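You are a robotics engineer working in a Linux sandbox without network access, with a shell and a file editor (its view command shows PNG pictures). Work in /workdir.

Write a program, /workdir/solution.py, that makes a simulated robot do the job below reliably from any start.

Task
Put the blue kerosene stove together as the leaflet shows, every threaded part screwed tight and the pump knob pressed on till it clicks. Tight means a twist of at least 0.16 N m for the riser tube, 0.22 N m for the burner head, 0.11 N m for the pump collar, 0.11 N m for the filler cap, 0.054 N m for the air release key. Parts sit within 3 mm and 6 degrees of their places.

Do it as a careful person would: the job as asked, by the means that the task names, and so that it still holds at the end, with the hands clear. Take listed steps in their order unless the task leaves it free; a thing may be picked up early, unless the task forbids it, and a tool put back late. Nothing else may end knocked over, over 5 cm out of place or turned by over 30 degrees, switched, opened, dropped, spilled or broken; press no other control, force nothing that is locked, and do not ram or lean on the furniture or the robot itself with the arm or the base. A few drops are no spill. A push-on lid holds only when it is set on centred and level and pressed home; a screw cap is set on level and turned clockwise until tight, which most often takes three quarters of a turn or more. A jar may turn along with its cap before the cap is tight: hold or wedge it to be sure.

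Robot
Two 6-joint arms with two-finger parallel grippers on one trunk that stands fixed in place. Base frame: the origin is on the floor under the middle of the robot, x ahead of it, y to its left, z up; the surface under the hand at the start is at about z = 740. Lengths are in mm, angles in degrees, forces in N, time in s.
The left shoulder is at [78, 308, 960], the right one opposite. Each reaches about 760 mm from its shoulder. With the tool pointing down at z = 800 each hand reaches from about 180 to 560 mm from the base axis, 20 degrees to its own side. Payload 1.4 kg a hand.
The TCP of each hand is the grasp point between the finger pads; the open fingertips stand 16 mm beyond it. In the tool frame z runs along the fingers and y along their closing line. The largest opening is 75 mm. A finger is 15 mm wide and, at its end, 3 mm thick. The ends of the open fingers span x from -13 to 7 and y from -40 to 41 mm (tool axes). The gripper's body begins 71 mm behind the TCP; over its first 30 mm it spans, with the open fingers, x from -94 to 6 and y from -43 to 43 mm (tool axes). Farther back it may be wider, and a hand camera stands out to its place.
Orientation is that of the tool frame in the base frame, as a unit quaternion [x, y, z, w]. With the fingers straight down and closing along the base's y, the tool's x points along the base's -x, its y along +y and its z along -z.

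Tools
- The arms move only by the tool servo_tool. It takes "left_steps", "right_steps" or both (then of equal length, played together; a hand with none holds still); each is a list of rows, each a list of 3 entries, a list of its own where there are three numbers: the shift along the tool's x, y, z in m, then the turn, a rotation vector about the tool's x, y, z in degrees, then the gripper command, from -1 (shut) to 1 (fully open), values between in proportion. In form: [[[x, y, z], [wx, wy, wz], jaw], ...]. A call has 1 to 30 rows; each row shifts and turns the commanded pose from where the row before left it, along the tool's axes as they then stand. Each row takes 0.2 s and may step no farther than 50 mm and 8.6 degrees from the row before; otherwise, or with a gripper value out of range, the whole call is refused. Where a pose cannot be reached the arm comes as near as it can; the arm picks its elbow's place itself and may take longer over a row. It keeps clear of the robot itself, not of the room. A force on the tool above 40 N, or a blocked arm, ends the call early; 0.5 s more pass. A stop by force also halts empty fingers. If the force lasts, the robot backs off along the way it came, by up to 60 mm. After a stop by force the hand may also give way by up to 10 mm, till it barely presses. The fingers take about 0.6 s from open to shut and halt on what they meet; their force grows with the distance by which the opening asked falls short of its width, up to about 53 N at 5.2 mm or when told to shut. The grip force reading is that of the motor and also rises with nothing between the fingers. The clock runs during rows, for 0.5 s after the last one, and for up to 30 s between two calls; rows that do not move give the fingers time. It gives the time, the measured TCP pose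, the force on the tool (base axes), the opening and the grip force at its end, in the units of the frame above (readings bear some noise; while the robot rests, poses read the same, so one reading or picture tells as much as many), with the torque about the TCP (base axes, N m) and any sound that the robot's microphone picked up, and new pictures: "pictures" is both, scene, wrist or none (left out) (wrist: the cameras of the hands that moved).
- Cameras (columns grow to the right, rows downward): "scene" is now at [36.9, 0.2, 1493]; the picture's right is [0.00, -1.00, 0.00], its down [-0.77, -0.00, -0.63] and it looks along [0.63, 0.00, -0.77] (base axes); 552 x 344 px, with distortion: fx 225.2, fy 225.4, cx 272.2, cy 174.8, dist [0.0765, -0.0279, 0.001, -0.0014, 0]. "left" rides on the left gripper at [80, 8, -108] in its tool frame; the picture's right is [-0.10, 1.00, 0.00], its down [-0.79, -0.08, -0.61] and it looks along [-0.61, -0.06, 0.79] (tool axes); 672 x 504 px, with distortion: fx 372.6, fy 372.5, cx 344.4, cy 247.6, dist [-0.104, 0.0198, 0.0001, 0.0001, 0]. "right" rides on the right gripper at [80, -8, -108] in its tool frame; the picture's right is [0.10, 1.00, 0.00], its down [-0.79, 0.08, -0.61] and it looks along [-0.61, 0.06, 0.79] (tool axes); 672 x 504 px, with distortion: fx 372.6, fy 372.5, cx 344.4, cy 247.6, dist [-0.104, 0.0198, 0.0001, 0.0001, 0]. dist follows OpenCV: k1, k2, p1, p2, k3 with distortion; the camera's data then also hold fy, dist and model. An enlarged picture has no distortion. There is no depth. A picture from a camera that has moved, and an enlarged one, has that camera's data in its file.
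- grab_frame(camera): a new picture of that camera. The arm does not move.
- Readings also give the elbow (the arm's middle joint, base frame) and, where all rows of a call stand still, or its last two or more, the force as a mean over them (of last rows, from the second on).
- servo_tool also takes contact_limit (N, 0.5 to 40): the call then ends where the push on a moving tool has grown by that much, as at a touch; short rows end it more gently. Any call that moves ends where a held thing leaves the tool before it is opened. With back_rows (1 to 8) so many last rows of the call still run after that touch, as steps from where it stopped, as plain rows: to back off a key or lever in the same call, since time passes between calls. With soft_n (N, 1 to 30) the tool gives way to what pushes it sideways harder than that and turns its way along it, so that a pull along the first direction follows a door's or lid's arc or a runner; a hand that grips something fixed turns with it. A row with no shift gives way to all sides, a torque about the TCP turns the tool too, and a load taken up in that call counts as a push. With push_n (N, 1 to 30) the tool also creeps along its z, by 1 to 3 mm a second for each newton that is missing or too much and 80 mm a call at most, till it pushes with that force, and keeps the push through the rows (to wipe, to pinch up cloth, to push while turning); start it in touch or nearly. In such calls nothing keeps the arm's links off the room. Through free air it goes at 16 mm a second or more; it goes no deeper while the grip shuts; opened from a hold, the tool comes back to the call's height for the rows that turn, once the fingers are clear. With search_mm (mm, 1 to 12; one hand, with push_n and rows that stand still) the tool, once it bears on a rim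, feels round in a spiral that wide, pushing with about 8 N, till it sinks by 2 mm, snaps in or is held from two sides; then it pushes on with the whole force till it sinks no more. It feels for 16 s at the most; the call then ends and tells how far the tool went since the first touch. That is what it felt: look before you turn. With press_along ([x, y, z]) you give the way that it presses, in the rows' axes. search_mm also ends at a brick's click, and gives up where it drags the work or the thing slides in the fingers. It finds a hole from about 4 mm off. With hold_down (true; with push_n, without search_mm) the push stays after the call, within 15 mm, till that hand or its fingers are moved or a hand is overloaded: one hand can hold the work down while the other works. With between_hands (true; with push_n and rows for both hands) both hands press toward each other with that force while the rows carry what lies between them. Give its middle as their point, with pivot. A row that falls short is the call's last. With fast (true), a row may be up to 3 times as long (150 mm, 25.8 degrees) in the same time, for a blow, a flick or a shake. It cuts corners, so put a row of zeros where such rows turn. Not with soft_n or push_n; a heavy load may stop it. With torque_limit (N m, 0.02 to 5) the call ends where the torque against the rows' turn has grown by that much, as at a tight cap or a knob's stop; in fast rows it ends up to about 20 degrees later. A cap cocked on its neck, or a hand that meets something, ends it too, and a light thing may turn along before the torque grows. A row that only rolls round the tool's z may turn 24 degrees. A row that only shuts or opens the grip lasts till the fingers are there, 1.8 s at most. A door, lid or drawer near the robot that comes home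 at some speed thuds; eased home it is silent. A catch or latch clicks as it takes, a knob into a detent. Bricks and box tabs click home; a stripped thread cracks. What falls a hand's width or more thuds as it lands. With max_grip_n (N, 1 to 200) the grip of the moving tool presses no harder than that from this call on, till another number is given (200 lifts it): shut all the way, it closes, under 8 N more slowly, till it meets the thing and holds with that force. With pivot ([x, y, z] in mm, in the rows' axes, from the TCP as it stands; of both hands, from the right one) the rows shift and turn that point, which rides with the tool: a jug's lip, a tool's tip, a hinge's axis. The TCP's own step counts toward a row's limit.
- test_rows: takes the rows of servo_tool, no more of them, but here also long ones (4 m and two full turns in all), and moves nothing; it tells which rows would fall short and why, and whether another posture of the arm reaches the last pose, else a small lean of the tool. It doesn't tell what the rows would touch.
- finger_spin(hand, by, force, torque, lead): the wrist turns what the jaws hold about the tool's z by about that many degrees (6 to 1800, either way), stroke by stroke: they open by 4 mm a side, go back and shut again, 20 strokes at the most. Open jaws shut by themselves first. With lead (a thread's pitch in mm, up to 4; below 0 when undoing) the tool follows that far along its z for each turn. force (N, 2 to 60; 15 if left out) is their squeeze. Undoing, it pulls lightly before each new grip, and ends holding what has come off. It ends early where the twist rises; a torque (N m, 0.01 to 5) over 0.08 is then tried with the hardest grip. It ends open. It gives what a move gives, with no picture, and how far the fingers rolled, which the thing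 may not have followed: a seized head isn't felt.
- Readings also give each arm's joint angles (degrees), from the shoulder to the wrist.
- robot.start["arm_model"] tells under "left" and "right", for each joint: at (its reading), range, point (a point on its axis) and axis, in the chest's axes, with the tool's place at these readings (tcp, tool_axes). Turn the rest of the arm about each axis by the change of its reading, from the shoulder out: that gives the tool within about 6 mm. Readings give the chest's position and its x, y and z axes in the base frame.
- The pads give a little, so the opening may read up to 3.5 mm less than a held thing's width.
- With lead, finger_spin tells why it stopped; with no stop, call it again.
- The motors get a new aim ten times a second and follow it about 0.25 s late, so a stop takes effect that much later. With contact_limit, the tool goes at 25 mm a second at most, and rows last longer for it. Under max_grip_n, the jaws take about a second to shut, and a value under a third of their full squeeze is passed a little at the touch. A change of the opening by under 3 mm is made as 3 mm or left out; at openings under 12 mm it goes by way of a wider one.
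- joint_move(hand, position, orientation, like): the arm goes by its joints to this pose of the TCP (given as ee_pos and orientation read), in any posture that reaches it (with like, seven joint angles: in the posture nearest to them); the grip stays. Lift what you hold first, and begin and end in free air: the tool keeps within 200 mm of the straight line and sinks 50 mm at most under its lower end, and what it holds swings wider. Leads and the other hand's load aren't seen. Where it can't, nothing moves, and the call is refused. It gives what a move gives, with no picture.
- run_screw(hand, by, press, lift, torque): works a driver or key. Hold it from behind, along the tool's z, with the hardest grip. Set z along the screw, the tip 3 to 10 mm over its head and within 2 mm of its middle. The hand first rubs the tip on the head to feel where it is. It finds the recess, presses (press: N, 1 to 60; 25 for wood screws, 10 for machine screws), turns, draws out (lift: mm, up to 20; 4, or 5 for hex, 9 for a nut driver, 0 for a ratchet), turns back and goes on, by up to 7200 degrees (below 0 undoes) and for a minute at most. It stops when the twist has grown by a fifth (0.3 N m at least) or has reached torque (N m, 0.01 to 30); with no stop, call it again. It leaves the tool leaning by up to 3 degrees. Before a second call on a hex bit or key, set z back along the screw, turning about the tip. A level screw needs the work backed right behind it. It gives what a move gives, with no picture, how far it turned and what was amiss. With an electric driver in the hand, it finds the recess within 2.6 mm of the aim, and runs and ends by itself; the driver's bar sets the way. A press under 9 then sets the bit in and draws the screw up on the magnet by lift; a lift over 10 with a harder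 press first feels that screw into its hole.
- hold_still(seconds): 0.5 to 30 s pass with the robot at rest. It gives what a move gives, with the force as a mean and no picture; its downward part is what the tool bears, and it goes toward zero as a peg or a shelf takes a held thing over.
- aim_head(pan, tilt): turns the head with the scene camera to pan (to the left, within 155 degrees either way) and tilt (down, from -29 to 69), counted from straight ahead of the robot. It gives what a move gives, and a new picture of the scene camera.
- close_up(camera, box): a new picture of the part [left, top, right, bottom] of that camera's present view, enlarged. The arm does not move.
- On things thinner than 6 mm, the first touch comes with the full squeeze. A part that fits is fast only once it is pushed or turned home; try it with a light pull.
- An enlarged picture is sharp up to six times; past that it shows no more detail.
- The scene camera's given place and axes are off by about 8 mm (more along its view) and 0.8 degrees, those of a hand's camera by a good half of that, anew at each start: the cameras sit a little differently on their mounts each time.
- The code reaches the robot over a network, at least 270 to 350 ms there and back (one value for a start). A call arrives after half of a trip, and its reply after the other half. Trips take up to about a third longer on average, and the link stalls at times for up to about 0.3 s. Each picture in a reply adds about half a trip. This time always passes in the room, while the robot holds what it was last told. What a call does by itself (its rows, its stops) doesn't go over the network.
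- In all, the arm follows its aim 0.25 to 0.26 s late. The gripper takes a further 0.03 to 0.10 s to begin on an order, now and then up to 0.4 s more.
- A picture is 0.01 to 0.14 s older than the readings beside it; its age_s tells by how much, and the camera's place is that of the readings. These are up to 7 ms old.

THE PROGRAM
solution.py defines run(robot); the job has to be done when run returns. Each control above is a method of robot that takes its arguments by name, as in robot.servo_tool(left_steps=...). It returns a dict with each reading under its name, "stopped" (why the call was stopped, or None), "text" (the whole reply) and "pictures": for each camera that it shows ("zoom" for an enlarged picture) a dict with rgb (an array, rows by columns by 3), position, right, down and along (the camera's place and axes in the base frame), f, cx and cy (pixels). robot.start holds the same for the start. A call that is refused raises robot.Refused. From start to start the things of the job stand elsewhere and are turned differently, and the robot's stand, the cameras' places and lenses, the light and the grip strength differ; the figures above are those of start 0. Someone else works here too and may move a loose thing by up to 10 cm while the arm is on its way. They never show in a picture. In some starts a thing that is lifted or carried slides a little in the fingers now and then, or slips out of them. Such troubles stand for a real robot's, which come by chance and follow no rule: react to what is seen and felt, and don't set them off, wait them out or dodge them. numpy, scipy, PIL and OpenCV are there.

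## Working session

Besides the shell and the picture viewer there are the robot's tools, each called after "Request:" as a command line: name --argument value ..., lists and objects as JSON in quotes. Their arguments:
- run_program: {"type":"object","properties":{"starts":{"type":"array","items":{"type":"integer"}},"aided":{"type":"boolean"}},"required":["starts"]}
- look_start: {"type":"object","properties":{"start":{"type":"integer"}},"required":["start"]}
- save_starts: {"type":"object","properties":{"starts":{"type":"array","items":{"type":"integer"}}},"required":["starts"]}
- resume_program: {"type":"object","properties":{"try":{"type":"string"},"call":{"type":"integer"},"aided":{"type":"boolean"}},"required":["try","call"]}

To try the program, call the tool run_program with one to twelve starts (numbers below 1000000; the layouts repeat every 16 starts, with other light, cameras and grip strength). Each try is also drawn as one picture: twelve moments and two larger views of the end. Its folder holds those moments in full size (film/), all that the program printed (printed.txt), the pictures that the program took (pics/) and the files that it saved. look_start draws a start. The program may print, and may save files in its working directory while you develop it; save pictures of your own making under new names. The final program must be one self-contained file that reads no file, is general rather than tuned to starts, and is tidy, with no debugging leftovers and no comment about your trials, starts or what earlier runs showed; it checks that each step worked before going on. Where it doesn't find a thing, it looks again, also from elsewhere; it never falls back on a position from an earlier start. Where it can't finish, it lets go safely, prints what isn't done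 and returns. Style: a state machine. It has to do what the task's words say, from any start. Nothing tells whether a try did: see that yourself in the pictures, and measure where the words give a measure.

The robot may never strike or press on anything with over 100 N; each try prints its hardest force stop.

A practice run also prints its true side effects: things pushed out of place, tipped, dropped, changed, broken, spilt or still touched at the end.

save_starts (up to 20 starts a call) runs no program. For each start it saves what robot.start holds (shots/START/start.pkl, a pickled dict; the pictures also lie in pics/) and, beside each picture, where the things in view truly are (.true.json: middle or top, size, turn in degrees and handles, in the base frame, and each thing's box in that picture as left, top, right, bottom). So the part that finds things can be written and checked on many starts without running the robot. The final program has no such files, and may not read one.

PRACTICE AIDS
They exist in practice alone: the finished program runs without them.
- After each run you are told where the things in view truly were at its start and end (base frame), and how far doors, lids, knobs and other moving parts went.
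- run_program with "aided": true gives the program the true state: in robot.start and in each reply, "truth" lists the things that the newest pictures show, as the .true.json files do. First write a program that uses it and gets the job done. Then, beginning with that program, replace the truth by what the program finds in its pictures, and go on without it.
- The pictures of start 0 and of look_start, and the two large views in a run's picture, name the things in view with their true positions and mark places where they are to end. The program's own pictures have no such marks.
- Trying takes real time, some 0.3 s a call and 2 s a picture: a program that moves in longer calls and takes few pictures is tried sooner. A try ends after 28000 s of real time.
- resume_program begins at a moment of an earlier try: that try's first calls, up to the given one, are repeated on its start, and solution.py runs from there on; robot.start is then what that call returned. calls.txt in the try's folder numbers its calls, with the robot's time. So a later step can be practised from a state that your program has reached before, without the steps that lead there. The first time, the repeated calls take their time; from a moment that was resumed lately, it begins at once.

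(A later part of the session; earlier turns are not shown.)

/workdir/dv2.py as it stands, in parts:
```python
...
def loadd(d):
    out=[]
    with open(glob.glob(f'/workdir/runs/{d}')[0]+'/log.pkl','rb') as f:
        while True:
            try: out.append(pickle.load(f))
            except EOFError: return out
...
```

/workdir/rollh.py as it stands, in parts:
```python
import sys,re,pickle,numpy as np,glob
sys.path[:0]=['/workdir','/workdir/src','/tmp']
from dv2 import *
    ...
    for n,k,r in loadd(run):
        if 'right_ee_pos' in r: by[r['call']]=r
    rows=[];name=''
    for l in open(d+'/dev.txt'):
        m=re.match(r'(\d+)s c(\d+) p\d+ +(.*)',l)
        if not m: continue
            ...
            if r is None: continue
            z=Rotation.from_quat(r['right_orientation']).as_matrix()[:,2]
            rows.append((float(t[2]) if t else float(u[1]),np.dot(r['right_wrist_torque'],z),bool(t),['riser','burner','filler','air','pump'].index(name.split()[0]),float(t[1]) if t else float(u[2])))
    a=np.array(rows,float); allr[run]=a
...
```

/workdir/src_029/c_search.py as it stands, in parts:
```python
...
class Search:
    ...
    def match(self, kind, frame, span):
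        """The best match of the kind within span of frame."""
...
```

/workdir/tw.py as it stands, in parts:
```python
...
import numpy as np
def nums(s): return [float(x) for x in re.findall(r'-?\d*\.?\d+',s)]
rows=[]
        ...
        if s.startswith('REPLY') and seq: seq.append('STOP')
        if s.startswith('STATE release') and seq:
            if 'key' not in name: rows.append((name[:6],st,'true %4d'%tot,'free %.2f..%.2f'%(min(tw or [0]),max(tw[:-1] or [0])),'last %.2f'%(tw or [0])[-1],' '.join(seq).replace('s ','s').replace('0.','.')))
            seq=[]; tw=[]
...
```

View /tmp/roll.png

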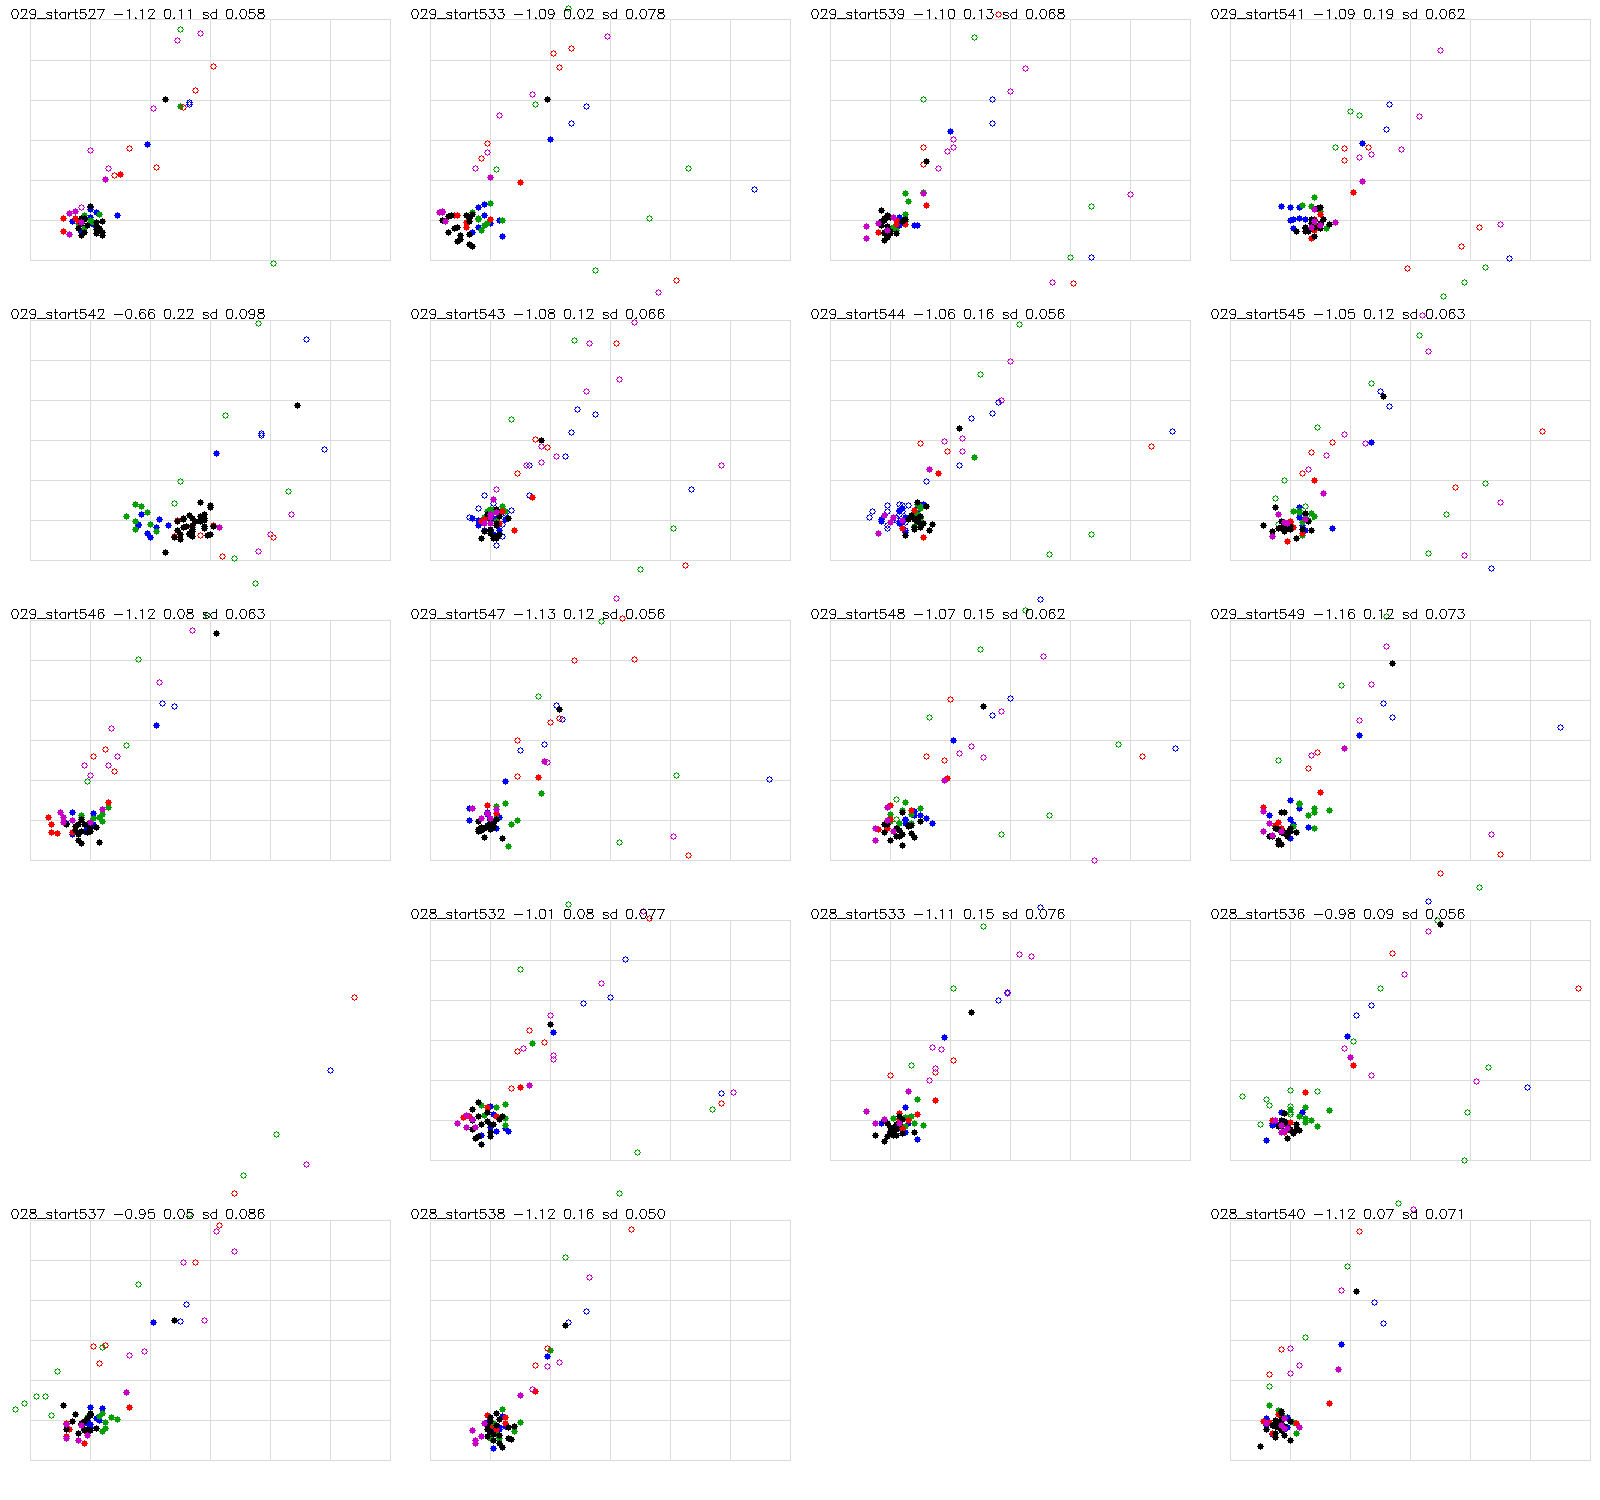

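```bash
cd /workdir && cat > tw2.py <<'E'
import sys,re,pickle,numpy as np,glob
sys.path[:0]=['/workdir','/workdir/src','/tmp']
from dv2 import *
from scipy.spatial.transform import Rotation
def nums(s): return [float(x) for x in re.findall(r'-?\d*\.?\d+',s)]
rows=[]
for d in sorted(g for p in sys.argv[1:] for g in glob.glob(f'runs/{p}')):
    run=d.split('/')[1]; by={}
    try:
        for n,k,r in loadd(run):
            if 'right_ee_pos' in r: by[r['call']]=r
    except Exception as e: continue
    st=d.split('start')[1][:3]; seq=[]; tw=[]; yaw=None; tot=0; name=''
    for l in open(d+'/dev.txt'):
        m=re.match(r'(\d+)s c(\d+) p\d+ +(.*)',l)
        if not m: continue
        s=m[3]
        if s.startswith('====='):
            nm=' '.join(s.split()[1:-1])
            if nm!=name: name=nm; yaw=None; tot=0
        if s.startswith(('upright','wobbled')) and '(T' in s: yaw=nums(s)[-2]; tot=0
        if s.startswith(('stroke','twist')) and '(T' in s:
            r=by[int(m[2])]; z=Rotation.from_quat(r['right_orientation']).as_matrix()[:,2]; T=-np.dot(r['right_wrist_torque'],z)
            y=nums(s)[-2]; dd=(yaw-y+60)%360-60 if yaw is not None else 0; tot+=dd; yaw=y
            if s[0]=='s': tw.append(T); seq.append('s')
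            else: seq.append('%d/%d'%(100*T,dd))
        if s.startswith('REPLY') and seq: seq.append('STOP')
        if s.startswith('STATE release') and seq:
            rows.append((name[:6],st,'true %4d'%tot,'free %.2f..%.2f'%(min(tw or [0]),max(tw[:-1] or [0])),'last %.2f'%(tw or [0])[-1],' '.join(seq).replace('s ','').replace('0.','.')[-90:]))
            seq=[]; tw=[]
for r in sorted(rows): print(*r)
E
python3 tw2.py '029_*' '028_*' | cut -c1-150
```

```text
air re 527 true 1080 free 0.06..0.13 last 0.40 s
air re 532 true 1080 free 0.04..0.14 last 0.34 s
air re 533 true 1080 free 0.03..0.11 last 0.40 s
air re 533 true 1080 free 0.05..0.11 last 0.37 s
air re 536 true 1081 free 0.05..0.12 last 0.59 s
air re 537 true 1081 free 0.07..0.14 last 0.35 s
air re 538 true 1080 free 0.03..0.12 last 0.34 s
air re 539 true 1079 free 0.05..0.12 last 0.25 s
air re 540 true 1080 free 0.03..0.12 last 0.42 s
air re 541 true 1081 free 0.06..0.13 last 0.71 s
air re 542 true 2043 free 0.02..0.14 last 0.39 s
air re 543 true 1080 free 0.05..0.13 last 0.30 s
air re 544 true 1080 free 0.06..0.14 last 0.33 s
air re 545 true 1080 free 0.05..0.13 last 0.41 STOP s
air re 546 true 1080 free 0.04..0.10 last 0.57 s
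air re 547 true 1080 free 0.05..0.10 last 0.38 s
air re 548 true 1080 free 0.04..0.12 last 0.38 s
air re 549 true 1081 free 0.04..0.12 last 0.49 s
burner 527 true 1456 free 0.08..0.11 last 0.38 57/5 72/4 90/3
burner 532 true 1458 free 0.09..0.14 last 0.29 47/6 63/5 79/4 96/3
burner 533 true 1457 free 0.07..0.12 last 0.14 22/6 38/6 62/5 78/3 76/2
burner 533 true 1461 free 0.08..0.11 last 0.15 23/6 42/5 58/5 81/4 86/4 103/2
burner 536 true 1453 free 0.08..0.13 last 0.12 11/7 15/8 13/7 15/8 8/7 11/7 13/7 17/6 17/6 29/6 42/5 59/3 68/3
burner 537 true 1456 free 0.07..0.11 last 0.12 11/3 15/7 15/7 14/8 12/8 22/6 28/6 43/5 61/4 71/3 81/3
burner 538 true 1457 free 0.05..0.13 last 0.27 50/6 66/4 76/3 87/3
burner 539 true 1459 free 0.07..0.17 last 0.17 40/6 55/5 69/4 89/4 100/2
burner 540 true 1461 free 0.07..0.14 last 0.07 18/8 30/7 48/5 64/4 74/3 86/3 98/3
burner 541 true 1458 free 0.07..0.16 last 0.12 28/11 36/5 37/6 72/3 84/3
burner 542 true 1453 free 0.07..0.14 last 0.12 14/6 19/5 36/5 59/5 74/3
burner 543 true 1459 free 0.10..0.13 last 0.13 35/7 54/5 72/4 85/3 97/3
burner 544 true 1458 free 0.08..0.14 last 0.26 46/5 58/4 75/4 88/3
burner 545 true 1454 free 0.06..0.12 last 0.12 12/5 15/6 10/5 13/6 10/6 8/6 19/6 33/4 44/4 56/3 65/3 69/1 73/1
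burner 546 true 1460 free 0.09..0.11 last 0.13 19/7 28/6 50/5 61/4 75/4 69/3 92/2
burner 547 true 1457 free 0.03..0.14 last 0.17 40/6 59/5 72/4 82/3
burner 548 true 1455 free 0.09..0.14 last 0.09 10/6 15/7 35/5 52/5 62/4 76/3 81/1
burner 549 true 1462 free 0.08..0.14 last 0.12 24/7 43/6 60/4 76/4 86/4 94/2
filler 527 true 1080 free 0.07..0.10 last 0.21 21/7 27/5 23/5 48/4 42/0 38/0 71/0
filler 532 true 1081 free 0.09..0.13 last 0.18 17/7 27/6 32/5 29/6 60/0 76/0
filler 533 true 1080 free 0.08..0.11 last 0.19 25/7 29/6 51/3 48/0 52/0 70/0 97/0
filler 533 true 1081 free 0.08..0.12 last 0.15 21/7 22/6 24/5 100/0
filler 536 true 1081 free 0.07..0.17 last 0.24 51/5 71/4 76/0
filler 537 true 1081 free 0.04..0.09 last 0.13 24/6 28/6 28/6 49/1 66/0 58/0 115/0
filler 538 true 1080 free 0.08..0.11 last 0.17 23/7 27/5 57/4 89/0
filler 539 true 1080 free 0.07..0.10 last 0.14 23/7 28/7 61/4 83/0 80/0
filler 540 true 1079 free 0.07..0.11 last 0.14 21/7 27/6 57/5 117/0
filler 541 true 1081 free 0.05..0.11 last 0.17 24/5 27/6 28/6 74/1
filler 542 true  118 free 0.09..0.00 last 0.09 8/5 9/6 8/6 5/6 6/6
filler 543 true 1081 free 0.07..0.12 last 0.16 21/7 30/5 28/6 54/3 69/0
filler 544 true 1080 free 0.06..0.12 last 0.22 29/6 27/6 69/1
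filler 545 true 1080 free 0.05..0.10 last 0.20 21/6 26/6 29/5 72/4 78/0 83/0
filler 546 true 1080 free 0.07..0.11 last 0.14 22/6 25/7 27/5 75/3 80/0
filler 547 true 1081 free 0.08..0.14 last 0.21 20/6 29/6 49/4 50/0 35/0 34/0 60/0 73/0
filler 548 true 1079 free 0.08..0.14 last 0.20 24/7 25/6 40/5 103/0
filler 549 true 1081 free 0.08..0.13 last 0.17 22/7 26/6 93/3 107/0
pump c 527 true 1079 free 0.06..0.12 last 0.20 22/6 27/6 37/3 13/0 54/0 81/0 77/0 69/0 56/0
pump c 532 true 1080 free 0.08..0.11 last 0.19 25/6 27/6 44/3 26/0 36/0 62/0 80/0
pump c 533 true 1079 free 0.10..0.12 last 0.21 22/5 36/6 26/0 41/0 69/0 82/0 73/0 68/0 55/0
pump c 533 true 1081 free 0.09..0.12 last 0.17 19/6 27/5 28/6 51/3 41/0 22/0 50/0 74/0
pump c 536 true 1079 free 0.07..0.10 last 0.26 27/6 46/0 21/0 57/0 81/0
pump c 537 true 1080 free 0.05..0.09 last 0.17 26/7 27/5 49/5 52/0 34/0 57/0 73/0
pump c 538 true 1083 free 0.04..0.09 last 0.16 17/7 23/5 24/6 45/5 91/0
pump c 539 true 1081 free 0.05..0.11 last 0.17 22/6 27/6 30/5 47/2 28/0 42/0 70/0
pump c 540 true 1080 free 0.08..0.10 last 0.23 27/6 23/6 42/3 21/0 62/0 94/0
pump c 541 true 1080 free 0.08..0.13 last 0.20 26/5 27/5 52/4 35/0 25/0
pump c 542 true   94 free 0.08..0.00 last 0.08 6/6
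pump c 543 true 1081 free 0.09..0.12 last 0.15 17/6 23/5 28/6 25/5 54/4 42/0 24/0 45/0 59/0 66/0
pump c 544 true 1080 free 0.07..0.11 last 0.23 27/6 30/5 49/4 39/0 29/0 69/0 91/0
pump c 545 true 1081 free 0.06..0.11 last 0.17 22/7 26/6 31/5 52/1 29/0 61/0 83/0
pump c 546 true 1081 free 0.09..0.12 last 0.13 21/7 23/6 25/6 32/5 44/0 23/0 57/0 77/0 86/0
pump c 547 true 1080 free 0.10..0.13 last 0.25 24/6 65/4 98/0
pump c 548 true 1080 free 0.05..0.13 last 0.20 25/6 28/5 50/4 37/0 26/0
pump c 549 true 1079 free 0.06..0.12 last 0.28 26/7 53/2 34/0 43/0 76/0 89/0
riser  527 true 1439 free 0.07..0.13 last 0.29 39/5 38/4 88/2
riser  532 true 1440 free 0.06..0.13 last 0.32 39/5 40/4 50/4 95/0
riser  533 true 1440 free 0.05..0.13 last 0.31 39/6 41/4 63/3 102/0
riser  533 true 1440 free 0.06..0.14 last 0.30 34/6 38/4 94/3
riser  536 true 1440 free 0.05..0.12 last 0.31 36/6 38/4 64/3 108/0
riser  537 true 1441 free 0.08..0.13 last 0.34 38/7 34/5 97/1
riser  538 true 1440 free 0.03..0.11 last 0.26 34/7 37/4 91/2
riser  539 true 1440 free 0.07..0.11 last 0.32 34/6 40/5 85/1
riser  540 true 1439 free 0.06..0.11 last 0.29 34/6 39/5 93/1
riser  541 true 1441 free 0.08..0.13 last 0.29 32/6 38/4 75/3 110/0
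riser  542 true 1441 free 0.06..0.11 last 0.27 31/5 31/4 55/4
riser  543 true 1439 free 0.06..0.10 last 0.07 /2 8/7 10/-6 14/6 12/2 9/6 5/5 12/6 10/6 11/6 3/2 12/-5 16/6 23/5 25/5 31/4 37/5 36/4 92/1
riser  544 true 1441 free 0.07..0.14 last 0.13 /7 13/4 12/7 7/2 9/7 13/-7 9/7 11/9 10/6 12/6 10/7 13/6 12/7 19/5 23/6 35/5 36/4 39/5 75/2
riser  545 true 1438 free 0.07..0.13 last 0.29 38/6 42/3 75/2
riser  546 true 1439 free 0.06..0.12 last 0.34 38/5 39/4 102/1
riser  547 true 1441 free 0.08..0.13 last 0.20 27/6 28/5 38/5 35/4 92/2
riser  548 true 1441 free 0.09..0.12 last 0.30 36/5 40/4 65/4 107/0
riser  549 true 1441 free 0.05..0.15 last 0.31 35/6 39/5 72/2
```

```bash
cd /workdir && cat mock.py; cat fuzz.py; cat ed.py
```

```text
"kinematic stand-in for the robot with drawn pictures, to catch slips of the pen before a real run"
import sys,os,pickle,json,glob,runpy,time; sys.path[:0]=['/workdir','/workdir/src']
from l_job import *
class Refused(Exception): pass
COL=np.array([(40,45,55),(110,84,60),(45,75,125),(125,98,42),(130,128,120),(150,150,150),(40,38,36),(170,50,42),(50,50,48),(12,12,12),(70,50,40)],np.float32)
SLIPS=eval(os.environ.get('SLIPS','[]'))
class Mock:
    Refused=Refused
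    def __init__(s,n):
        s.start=pickle.load(open(f'/workdir/shots/{n%16}/start.pkl','rb')); s.t=0; s.pics=0; tr={}
        for f in glob.glob(f'/workdir/shots/{n%16}/pics/*.true.json'): tr.update({t['name']:t for t in json.load(open(f))['things']})
        t=tr['stove tank']; s.tank=Thing(TANK,standing([*(vec(*t['centre'])-68.3*toward(t['yaw']))[:2],t['yaw']]))
        t=tr['stove leg rack']; rk=flat_pose(vec(*t['centre'][:2],740)-12.4*toward(t['yaw']+90),t['yaw'])
        s.things=[s.tank,Thing(RACK,rk),Thing(PLUNGER,rk@RACK_PLUNGER)]+[Thing(LEG,rk@l) for l in RACK_LEGS]
        for k in LOOSE_KINDS:
            t=tr.get(k.name,dict(centre=(450,-420),yaw=0)); s.things.append(Thing(k,flat_pose((*t['centre'][:2],740),t['yaw'])))
        s.r={k:v for k,v in s.start.items() if k!='pictures'}; s.T={h:read_pose(s.start,h) for h in SIDES}
        s.mount={h:inverse(s.T[h])@View(s.start['pictures'][h]).told for h in SIDES}; s.held={h:None for h in SIDES}; s.head=(0,50.7); s.spin=0; s.dropped=None; s.was={h:75 for h in SIDES}
    def step(s,h,jaw):
        T=s.T[h]; w=37.5*(jaw+1)
        if s.held[h] and s.held[h][0] is not s.tank:
            t=s.held[h][0]; key=next((k for k in SLIPS if k[0] in t.kind.name),None)
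            if key and t.place[2]>t.z0+key[1]:
                SLIPS.remove(key); s.held[h]=None; print('MOCK slip',key,file=sys.stderr)
                if key[2]=='rack': t.set(t.f0)
                else:
                    way=next(k for k in t.kind.ways if k.angle==key[2]); t.set(standing([*(t.middle[:2]+key[3]),key[4]]),way)
                s.dropped=h
        if s.held[h] and w>s.held[h][2]:
            t=s.held[h][0]; s.held[h]=None; on=False
            for seat in SEATS:
                F=s.tank.frame@seat.local
                if seat.kind is t.kind and norm(F[:3,3]-t.place)<14: t.set(flat_pose(F[:3,3],yaw_of(t.frame))); on=True
            if t is s.tank: t.set(standing([*t.place[:2],yaw_of(t.frame)]))
            elif not on: t.lay(t.frame)
        if w>1: s.dropped=None
        if not s.held[h] and w<1 and s.dropped!=h:
            P=apply(T,(0,0,8)); c=[(norm(apply(t.frame,f[:3,3])-P)+(0 if abs((t.frame@f)[:3,1]@T[:3,1])>.95 else 50),t,wd) for t in s.things for f,wd in t.kind.holds]
            c+=[(norm(apply(s.tank.frame,p)-P),s.tank,w_) for p,w_ in ((SOCKETS[1][:3,3]-12*UP,17.5),(BARREL-7*UP,23))]
            d,t,wd=min(c,key=lambda x:x[0])
            if d<(30 if t is s.tank else 9) and s.was[h]>1:
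                if t is not s.tank: t.f0=t.frame; t.set(t.frame@t.kind.rest,t.kind.upright); t.z0=t.place[2]
                s.held[h]=(t,inverse(T)@t.frame,wd)
            else:
                tip=apply(T,(0,0,15))
                for t in s.things[2:]:
                    if tip[2]<t.place[2]+t.kind.height and norm((tip-t.place)[:2])<t.kind.radius+3: t.set(shifted(t.frame,unit((t.place-tip)*(1,1,0))*(t.kind.radius+3-norm((tip-t.place)[:2]))))
        s.was[h]=w
        if s.held[h]:
            t,g,w=s.held[h]
            if s.grip<5: s.held[h]=(t,inverse(T)@t.frame,w)
            elif t is not s.tank or h=='left': t.set(T@g)
            w-=1.5
        s.r[h+'_grip_width']=w
    def servo_tool(s,fast=False,**k):
        n=0; s.r.pop('heard',None); s.grip=k.get('max_grip_n',getattr(s,'grip',200)); s.cam=getattr(s,'cam',False)
        for h,sg in SIDES.items():
            if len(k.get(h+'_steps',[]))>30: raise Refused('long')
            for sh,w,j in k.get(h+'_steps',[]):
                m=3 if fast else 1
                if norm(sh)>.05*m or norm(w)>8.6*m or abs(j)>1: raise Refused(str((sh,w,j)))
                s.C=getattr(s,'C',dict(s.T)); s.C[h]=s.C[h]@pose(np.array(sh)*1000,turn(w)); n=len(k[h+'_steps'])
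                B=vec(59.9,300*sg-.1,960.1); q=joints_for(B,s.T[h],True); o=joints_for(B,s.C[h],True)-vec(0,0,-.5,.3,0,0)
                if s.held[h] and s.held[h][0] is s.tank: q=o
                else: q=np.clip(q,o-USUAL_FRICTION,o+USUAL_FRICTION)
                t=s.held[h] and s.held[h][0]
                if t and t is not s.tank and j==-1:
                    seat=min((x for x in SEATS if x.kind is t.kind),key=lambda x:norm((s.tank.frame@x.local)[:3,3]-t.place)); F=s.tank.frame@seat.local
                    if norm((F[:3,3]-t.place)[:2])<15:
                        foot=apply(tool_at(B,q),s.held[h][1][:3,3]); floor=F[2,3]+(seat.turns/360 if seat.threaded else 0)
                        if t.kind is KNOB and foot[2]<floor-20: s.r['heard']='click'
                        if foot[2]<floor: q=joints_for(B,shifted(tool_at(B,q),(floor-foot[2])*UP),True)
                        d=(F[:3,3]-foot)*(1,1,0)
                        if foot[2]<F[2,3]+(37 if t.kind is COLLAR else seat.entry)-1 and norm(d)>2.5: q=joints_for(B,shifted(tool_at(B,q),d-2.5*unit(d)),True)
                        t.spin=getattr(t,'spin',0)+max(q[5]-joints_for(B,s.T[h],True)[5],0)
                        if t.spin>(700 if t.kind is RISER else seat.turns) and seat.threaded: q[5]=min(q[5],max(joints_for(B,s.T[h],True)[5],o[5]-(3.5 if s.grip<100 else 6))); s.cam=t.kind is KEY
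                s.T[h]=tool_at(B,q); s.step(h,j)
                if s.cam and j==-1: s.r[h+'_grip_width']=9
                if j>-1: s.cam=False
            q=joints_for(vec(59.9,300*sg-.1,960.1),s.T[h],True)*[-sg,1,1,1,sg,-sg]+[0,0,0,0,90,0]
            s.r[h+'_joint angles']=list(np.insert(q,2,0)); s.r[h+'_ee_pos']=list(s.T[h][:3,3]); s.r[h+'_orientation']=list(Rotation.from_matrix(s.T[h][:3,:3]).as_quat())
        s.t+=.85+.2*n; assert s.t<4500; s.r['time_s']=round(s.t,1); s.r["left_wrist_force"]=s.r["right_wrist_force"]=[0,0,0]; s.r["stopped"]=None; s.r['text']=''; return dict(s.r)
    def finger_spin(s,**k): return s.servo_tool()
    def test_rows(s,**k): return {"text":"","pictures":{}}
    def joint_move(s,hand,position,orientation,like=None):
        s.C=getattr(s,'C',dict(s.T)); s.C[hand]=s.T[hand]=pose(position,Rotation.from_quat(orientation).as_matrix()); return s.servo_tool()
    def picture(s,camera,box=None):
        s.t+=.5; s.pics+=1; p=dict(s.start['pictures'][camera])
        F=s.T[camera]@s.mount[camera] if camera in SIDES else pose(p['position'],turn([0,0,s.head[0]])@turn([0,s.head[1],0])@np.array([[0,0,1],[-1,0,0],[0,-1,0]]))
        p.update(position=F[:3,3],right=F[:3,0],down=F[:3,1],along=F[:3,2]); H,W=p['rgb'].shape[:2]
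        if box:
            m=W/(box[2]-box[0]); p.update(f=p['f']*m,fy=p['f']*m,cx=(p['cx']-box[0])*m,cy=(p['cy']-box[1])*m,dist=[0]*5)
        v=View(p); rays=v.rays(np.stack(np.meshgrid(np.arange(W),np.arange(H)),-1))
        d,m=cast([(t.kind.shapes,t.frame) for t in s.things]+([(gripper_shapes(s.r[camera+'_grip_width']),s.T[camera])] if camera in SIDES else []),v.eye,rays,TABLE)
        P=(rays*np.minimum(d,3000)[:,None]).reshape(H,W,3); n=unit(np.cross(np.gradient(P,axis=0),np.gradient(P,axis=1)))
        p['rgb']=np.clip(COL[m].reshape(H,W,3)*(0.8+0.3*n@unit(vec(-.3,.4,1)))[...,None],0,255).astype(np.uint8); return p
    def aim_head(s,pan,tilt): s.head=pan,tilt; return dict(s.r,pictures={'scene':s.picture('scene')})
    def grab_frame(s,camera): return {'pictures':{camera:s.picture(camera)}}
    def close_up(s,camera,box): return {'pictures':{'zoom':s.picture(camera,box)}}
for n in map(int,sys.argv[1:]):
    d=f'/workdir/runs/mock_start{n}'; os.system(f'rm -rf {d}'); os.makedirs(d); os.chdir(d); m=Mock(n); t=time.process_time()
    runpy.run_path('/workdir/solution.py')['run'](m); sys.stdout=sys.__stdout__; print(n,'sim',round(m.t),'pics',m.pics,'cpu',round(time.process_time()-t),'MB',__import__('resource').getrusage(0).ru_maxrss//1000)
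"python3 fuzz.py FIRST LAST: mixed layouts, a mover and slips on the mock"
import sys; A=sys.argv[1:]; sys.argv=sys.argv[:1]
import shutil,io,contextlib,traceback
exec(open('/workdir/mock.py').read())
def clear_of(t,others,gap):
    return all(gap_between(np.c_[t.posts[:,:2],np.full(len(t.posts),TABLE),t.posts[:,3]],o.posts)>gap for o in others if o is not t)
class Fuzz(Mock):
    def __init__(s,n):
        super().__init__(n); R=s.R=np.random.default_rng(n); s.events=[]
        for _ in range(200):
            a,b,c=(Mock(int(k)) for k in R.integers(0,16,3))
            def jit(f,d=12,y=6): return nudged(f,np.r_[R.normal(0,d,2),0,0,0,R.normal(0,y)])
            s.tank.set(jit(a.tank.frame,12,3)); rk=jit(b.things[1].frame,10,4)
            s.things=[s.tank,Thing(RACK,rk),Thing(PLUNGER,rk@RACK_PLUNGER)]+[Thing(LEG,rk@l) for l in RACK_LEGS]
            loose=[Thing(k,jit((b if k in(RING,FILLER_CAP) else c).things[6+i].frame,8,20)) for i,k in enumerate(LOOSE_KINDS)]
            if R.random()<.5:
                i,j=R.choice([i for i,k in enumerate(LOOSE_KINDS) if k not in(RING,FILLER_CAP)],2,replace=False)
                loose[i].local,loose[j].local=loose[j].local,loose[i].local
            if all(clear_of(t,loose+s.things,12) for t in loose) and clear_of(s.tank,s.things,25): break
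        s.things+=loose; s.moves=int(R.integers(0,3)); s.slips=[0,0,.1,.2][R.integers(4)]; s.grips=0; s.seen=set()
    def step(s,h,jaw):
        had=s.held[h]; super().step(h,jaw); R=s.R
        if s.held[h] and not had and s.held[h][0] is not s.tank:
            t=s.held[h][0]
            if t.z0<TABLE+15 and R.random()<s.slips and len(s.events)<5:
                ways=[k.angle for k in t.kind.ways]; SLIPS[:]=[(t.kind.name,R.uniform(8,60),int(R.choice(ways)),R.normal(0,18,2),R.uniform(0,360))]
                if t.kind in(LEG,PLUNGER) and R.random()<.6: SLIPS[0]=(t.kind.name,10,'rack')
                s.events.append(('slip',round(s.t),t.kind.name,SLIPS[0][2]))
        if had and not s.held[h]:
            t=had[0]
            if t is not s.tank and abs(t.place[2]-TABLE)<1:
                for _ in range(30):
                    if clear_of(t,[o for o in s.things if o.place[2]<TABLE+20],-3): break
                    t.set(shifted(t.frame,np.r_[R.normal(0,12,2),0]))
    def grab_frame(s,camera):
        R=s.R
        if s.moves and camera in SIDES and not s.held[camera] and s.t>45:
            P=apply(s.T[camera],(0,0,60)); t=min(s.things[6:],key=lambda t:norm(t.middle-P))
            if norm(t.middle-P)<35 and abs(t.place[2]-TABLE)<1 and R.random()<(.5 if s.t<80 else .1):
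                f=t.frame; s.moves-=1
                for _ in range(50):
                    t.set(nudged(f,np.r_[R.uniform(40,100)*toward(R.uniform(0,360))[:2],0,0,0,R.uniform(-30,30)]))
                    if clear_of(t,s.things,15) and 260<t.place[0]<800 and abs(t.place[1])<540: s.events.append(('moved',round(s.t),t.kind.name,t.place[:2].round().tolist())); break
                else: t.set(f)
        return super().grab_frame(camera)
src=open('/workdir/solution.py').read().replace('for _ in range(4):\n        try:\n            try: job.run()','for _ in range(1):\n        try:\n            try: job.run()')
for n in range(int(A[0]),int(A[-1])+1):
    d=f'/workdir/runs/mock_start{n}'; os.system(f'rm -rf {d}'); os.makedirs(d); os.chdir(d); SLIPS[:]=[]; m=Fuzz(n); t=time.process_time(); open('solution.py','w').write(src)
    out=io.StringIO()
    with contextlib.redirect_stdout(out),contextlib.redirect_stderr(io.StringIO()):
        try: runpy.run_path('solution.py')['run'](m)
        except BaseException: print('CRASH',traceback.format_exc()[-300:])
    L=out.getvalue().strip().split('\n'); ok=L[-1].startswith('The stove')
    if ok: shutil.rmtree('p'); os.remove('log.pkl')
    print(n,'OK ' if ok else 'BAD',round(m.t),'s cpu',round(time.process_time()-t),m.events,dict(Counter(l[9:] for l in L if l.startswith('Setback'))),'' if ok else L[-1][:60],'TB' if 'Traceback' in open('dev.txt').read() else '',flush=True)
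import re,sys
def sub(f,a,b,n=1):
    p='/workdir/src/'+f; s=open(p).read()
    assert s.count(a)>=1,(f,a[:60])
    assert n==0 or s.count(a)==n,(f,a[:60],s.count(a))
    open(p,'w').write(s.replace(a,b))
def cut(f,start,end,new=''):
    "replace from start up to (not including) end"
    p='/workdir/src/'+f; s=open(p).read(); i=s.index(start); j=s.index(end,i+1) if end else len(s)
    open(p,'w').write(s[:i]+new+s[j:])
```

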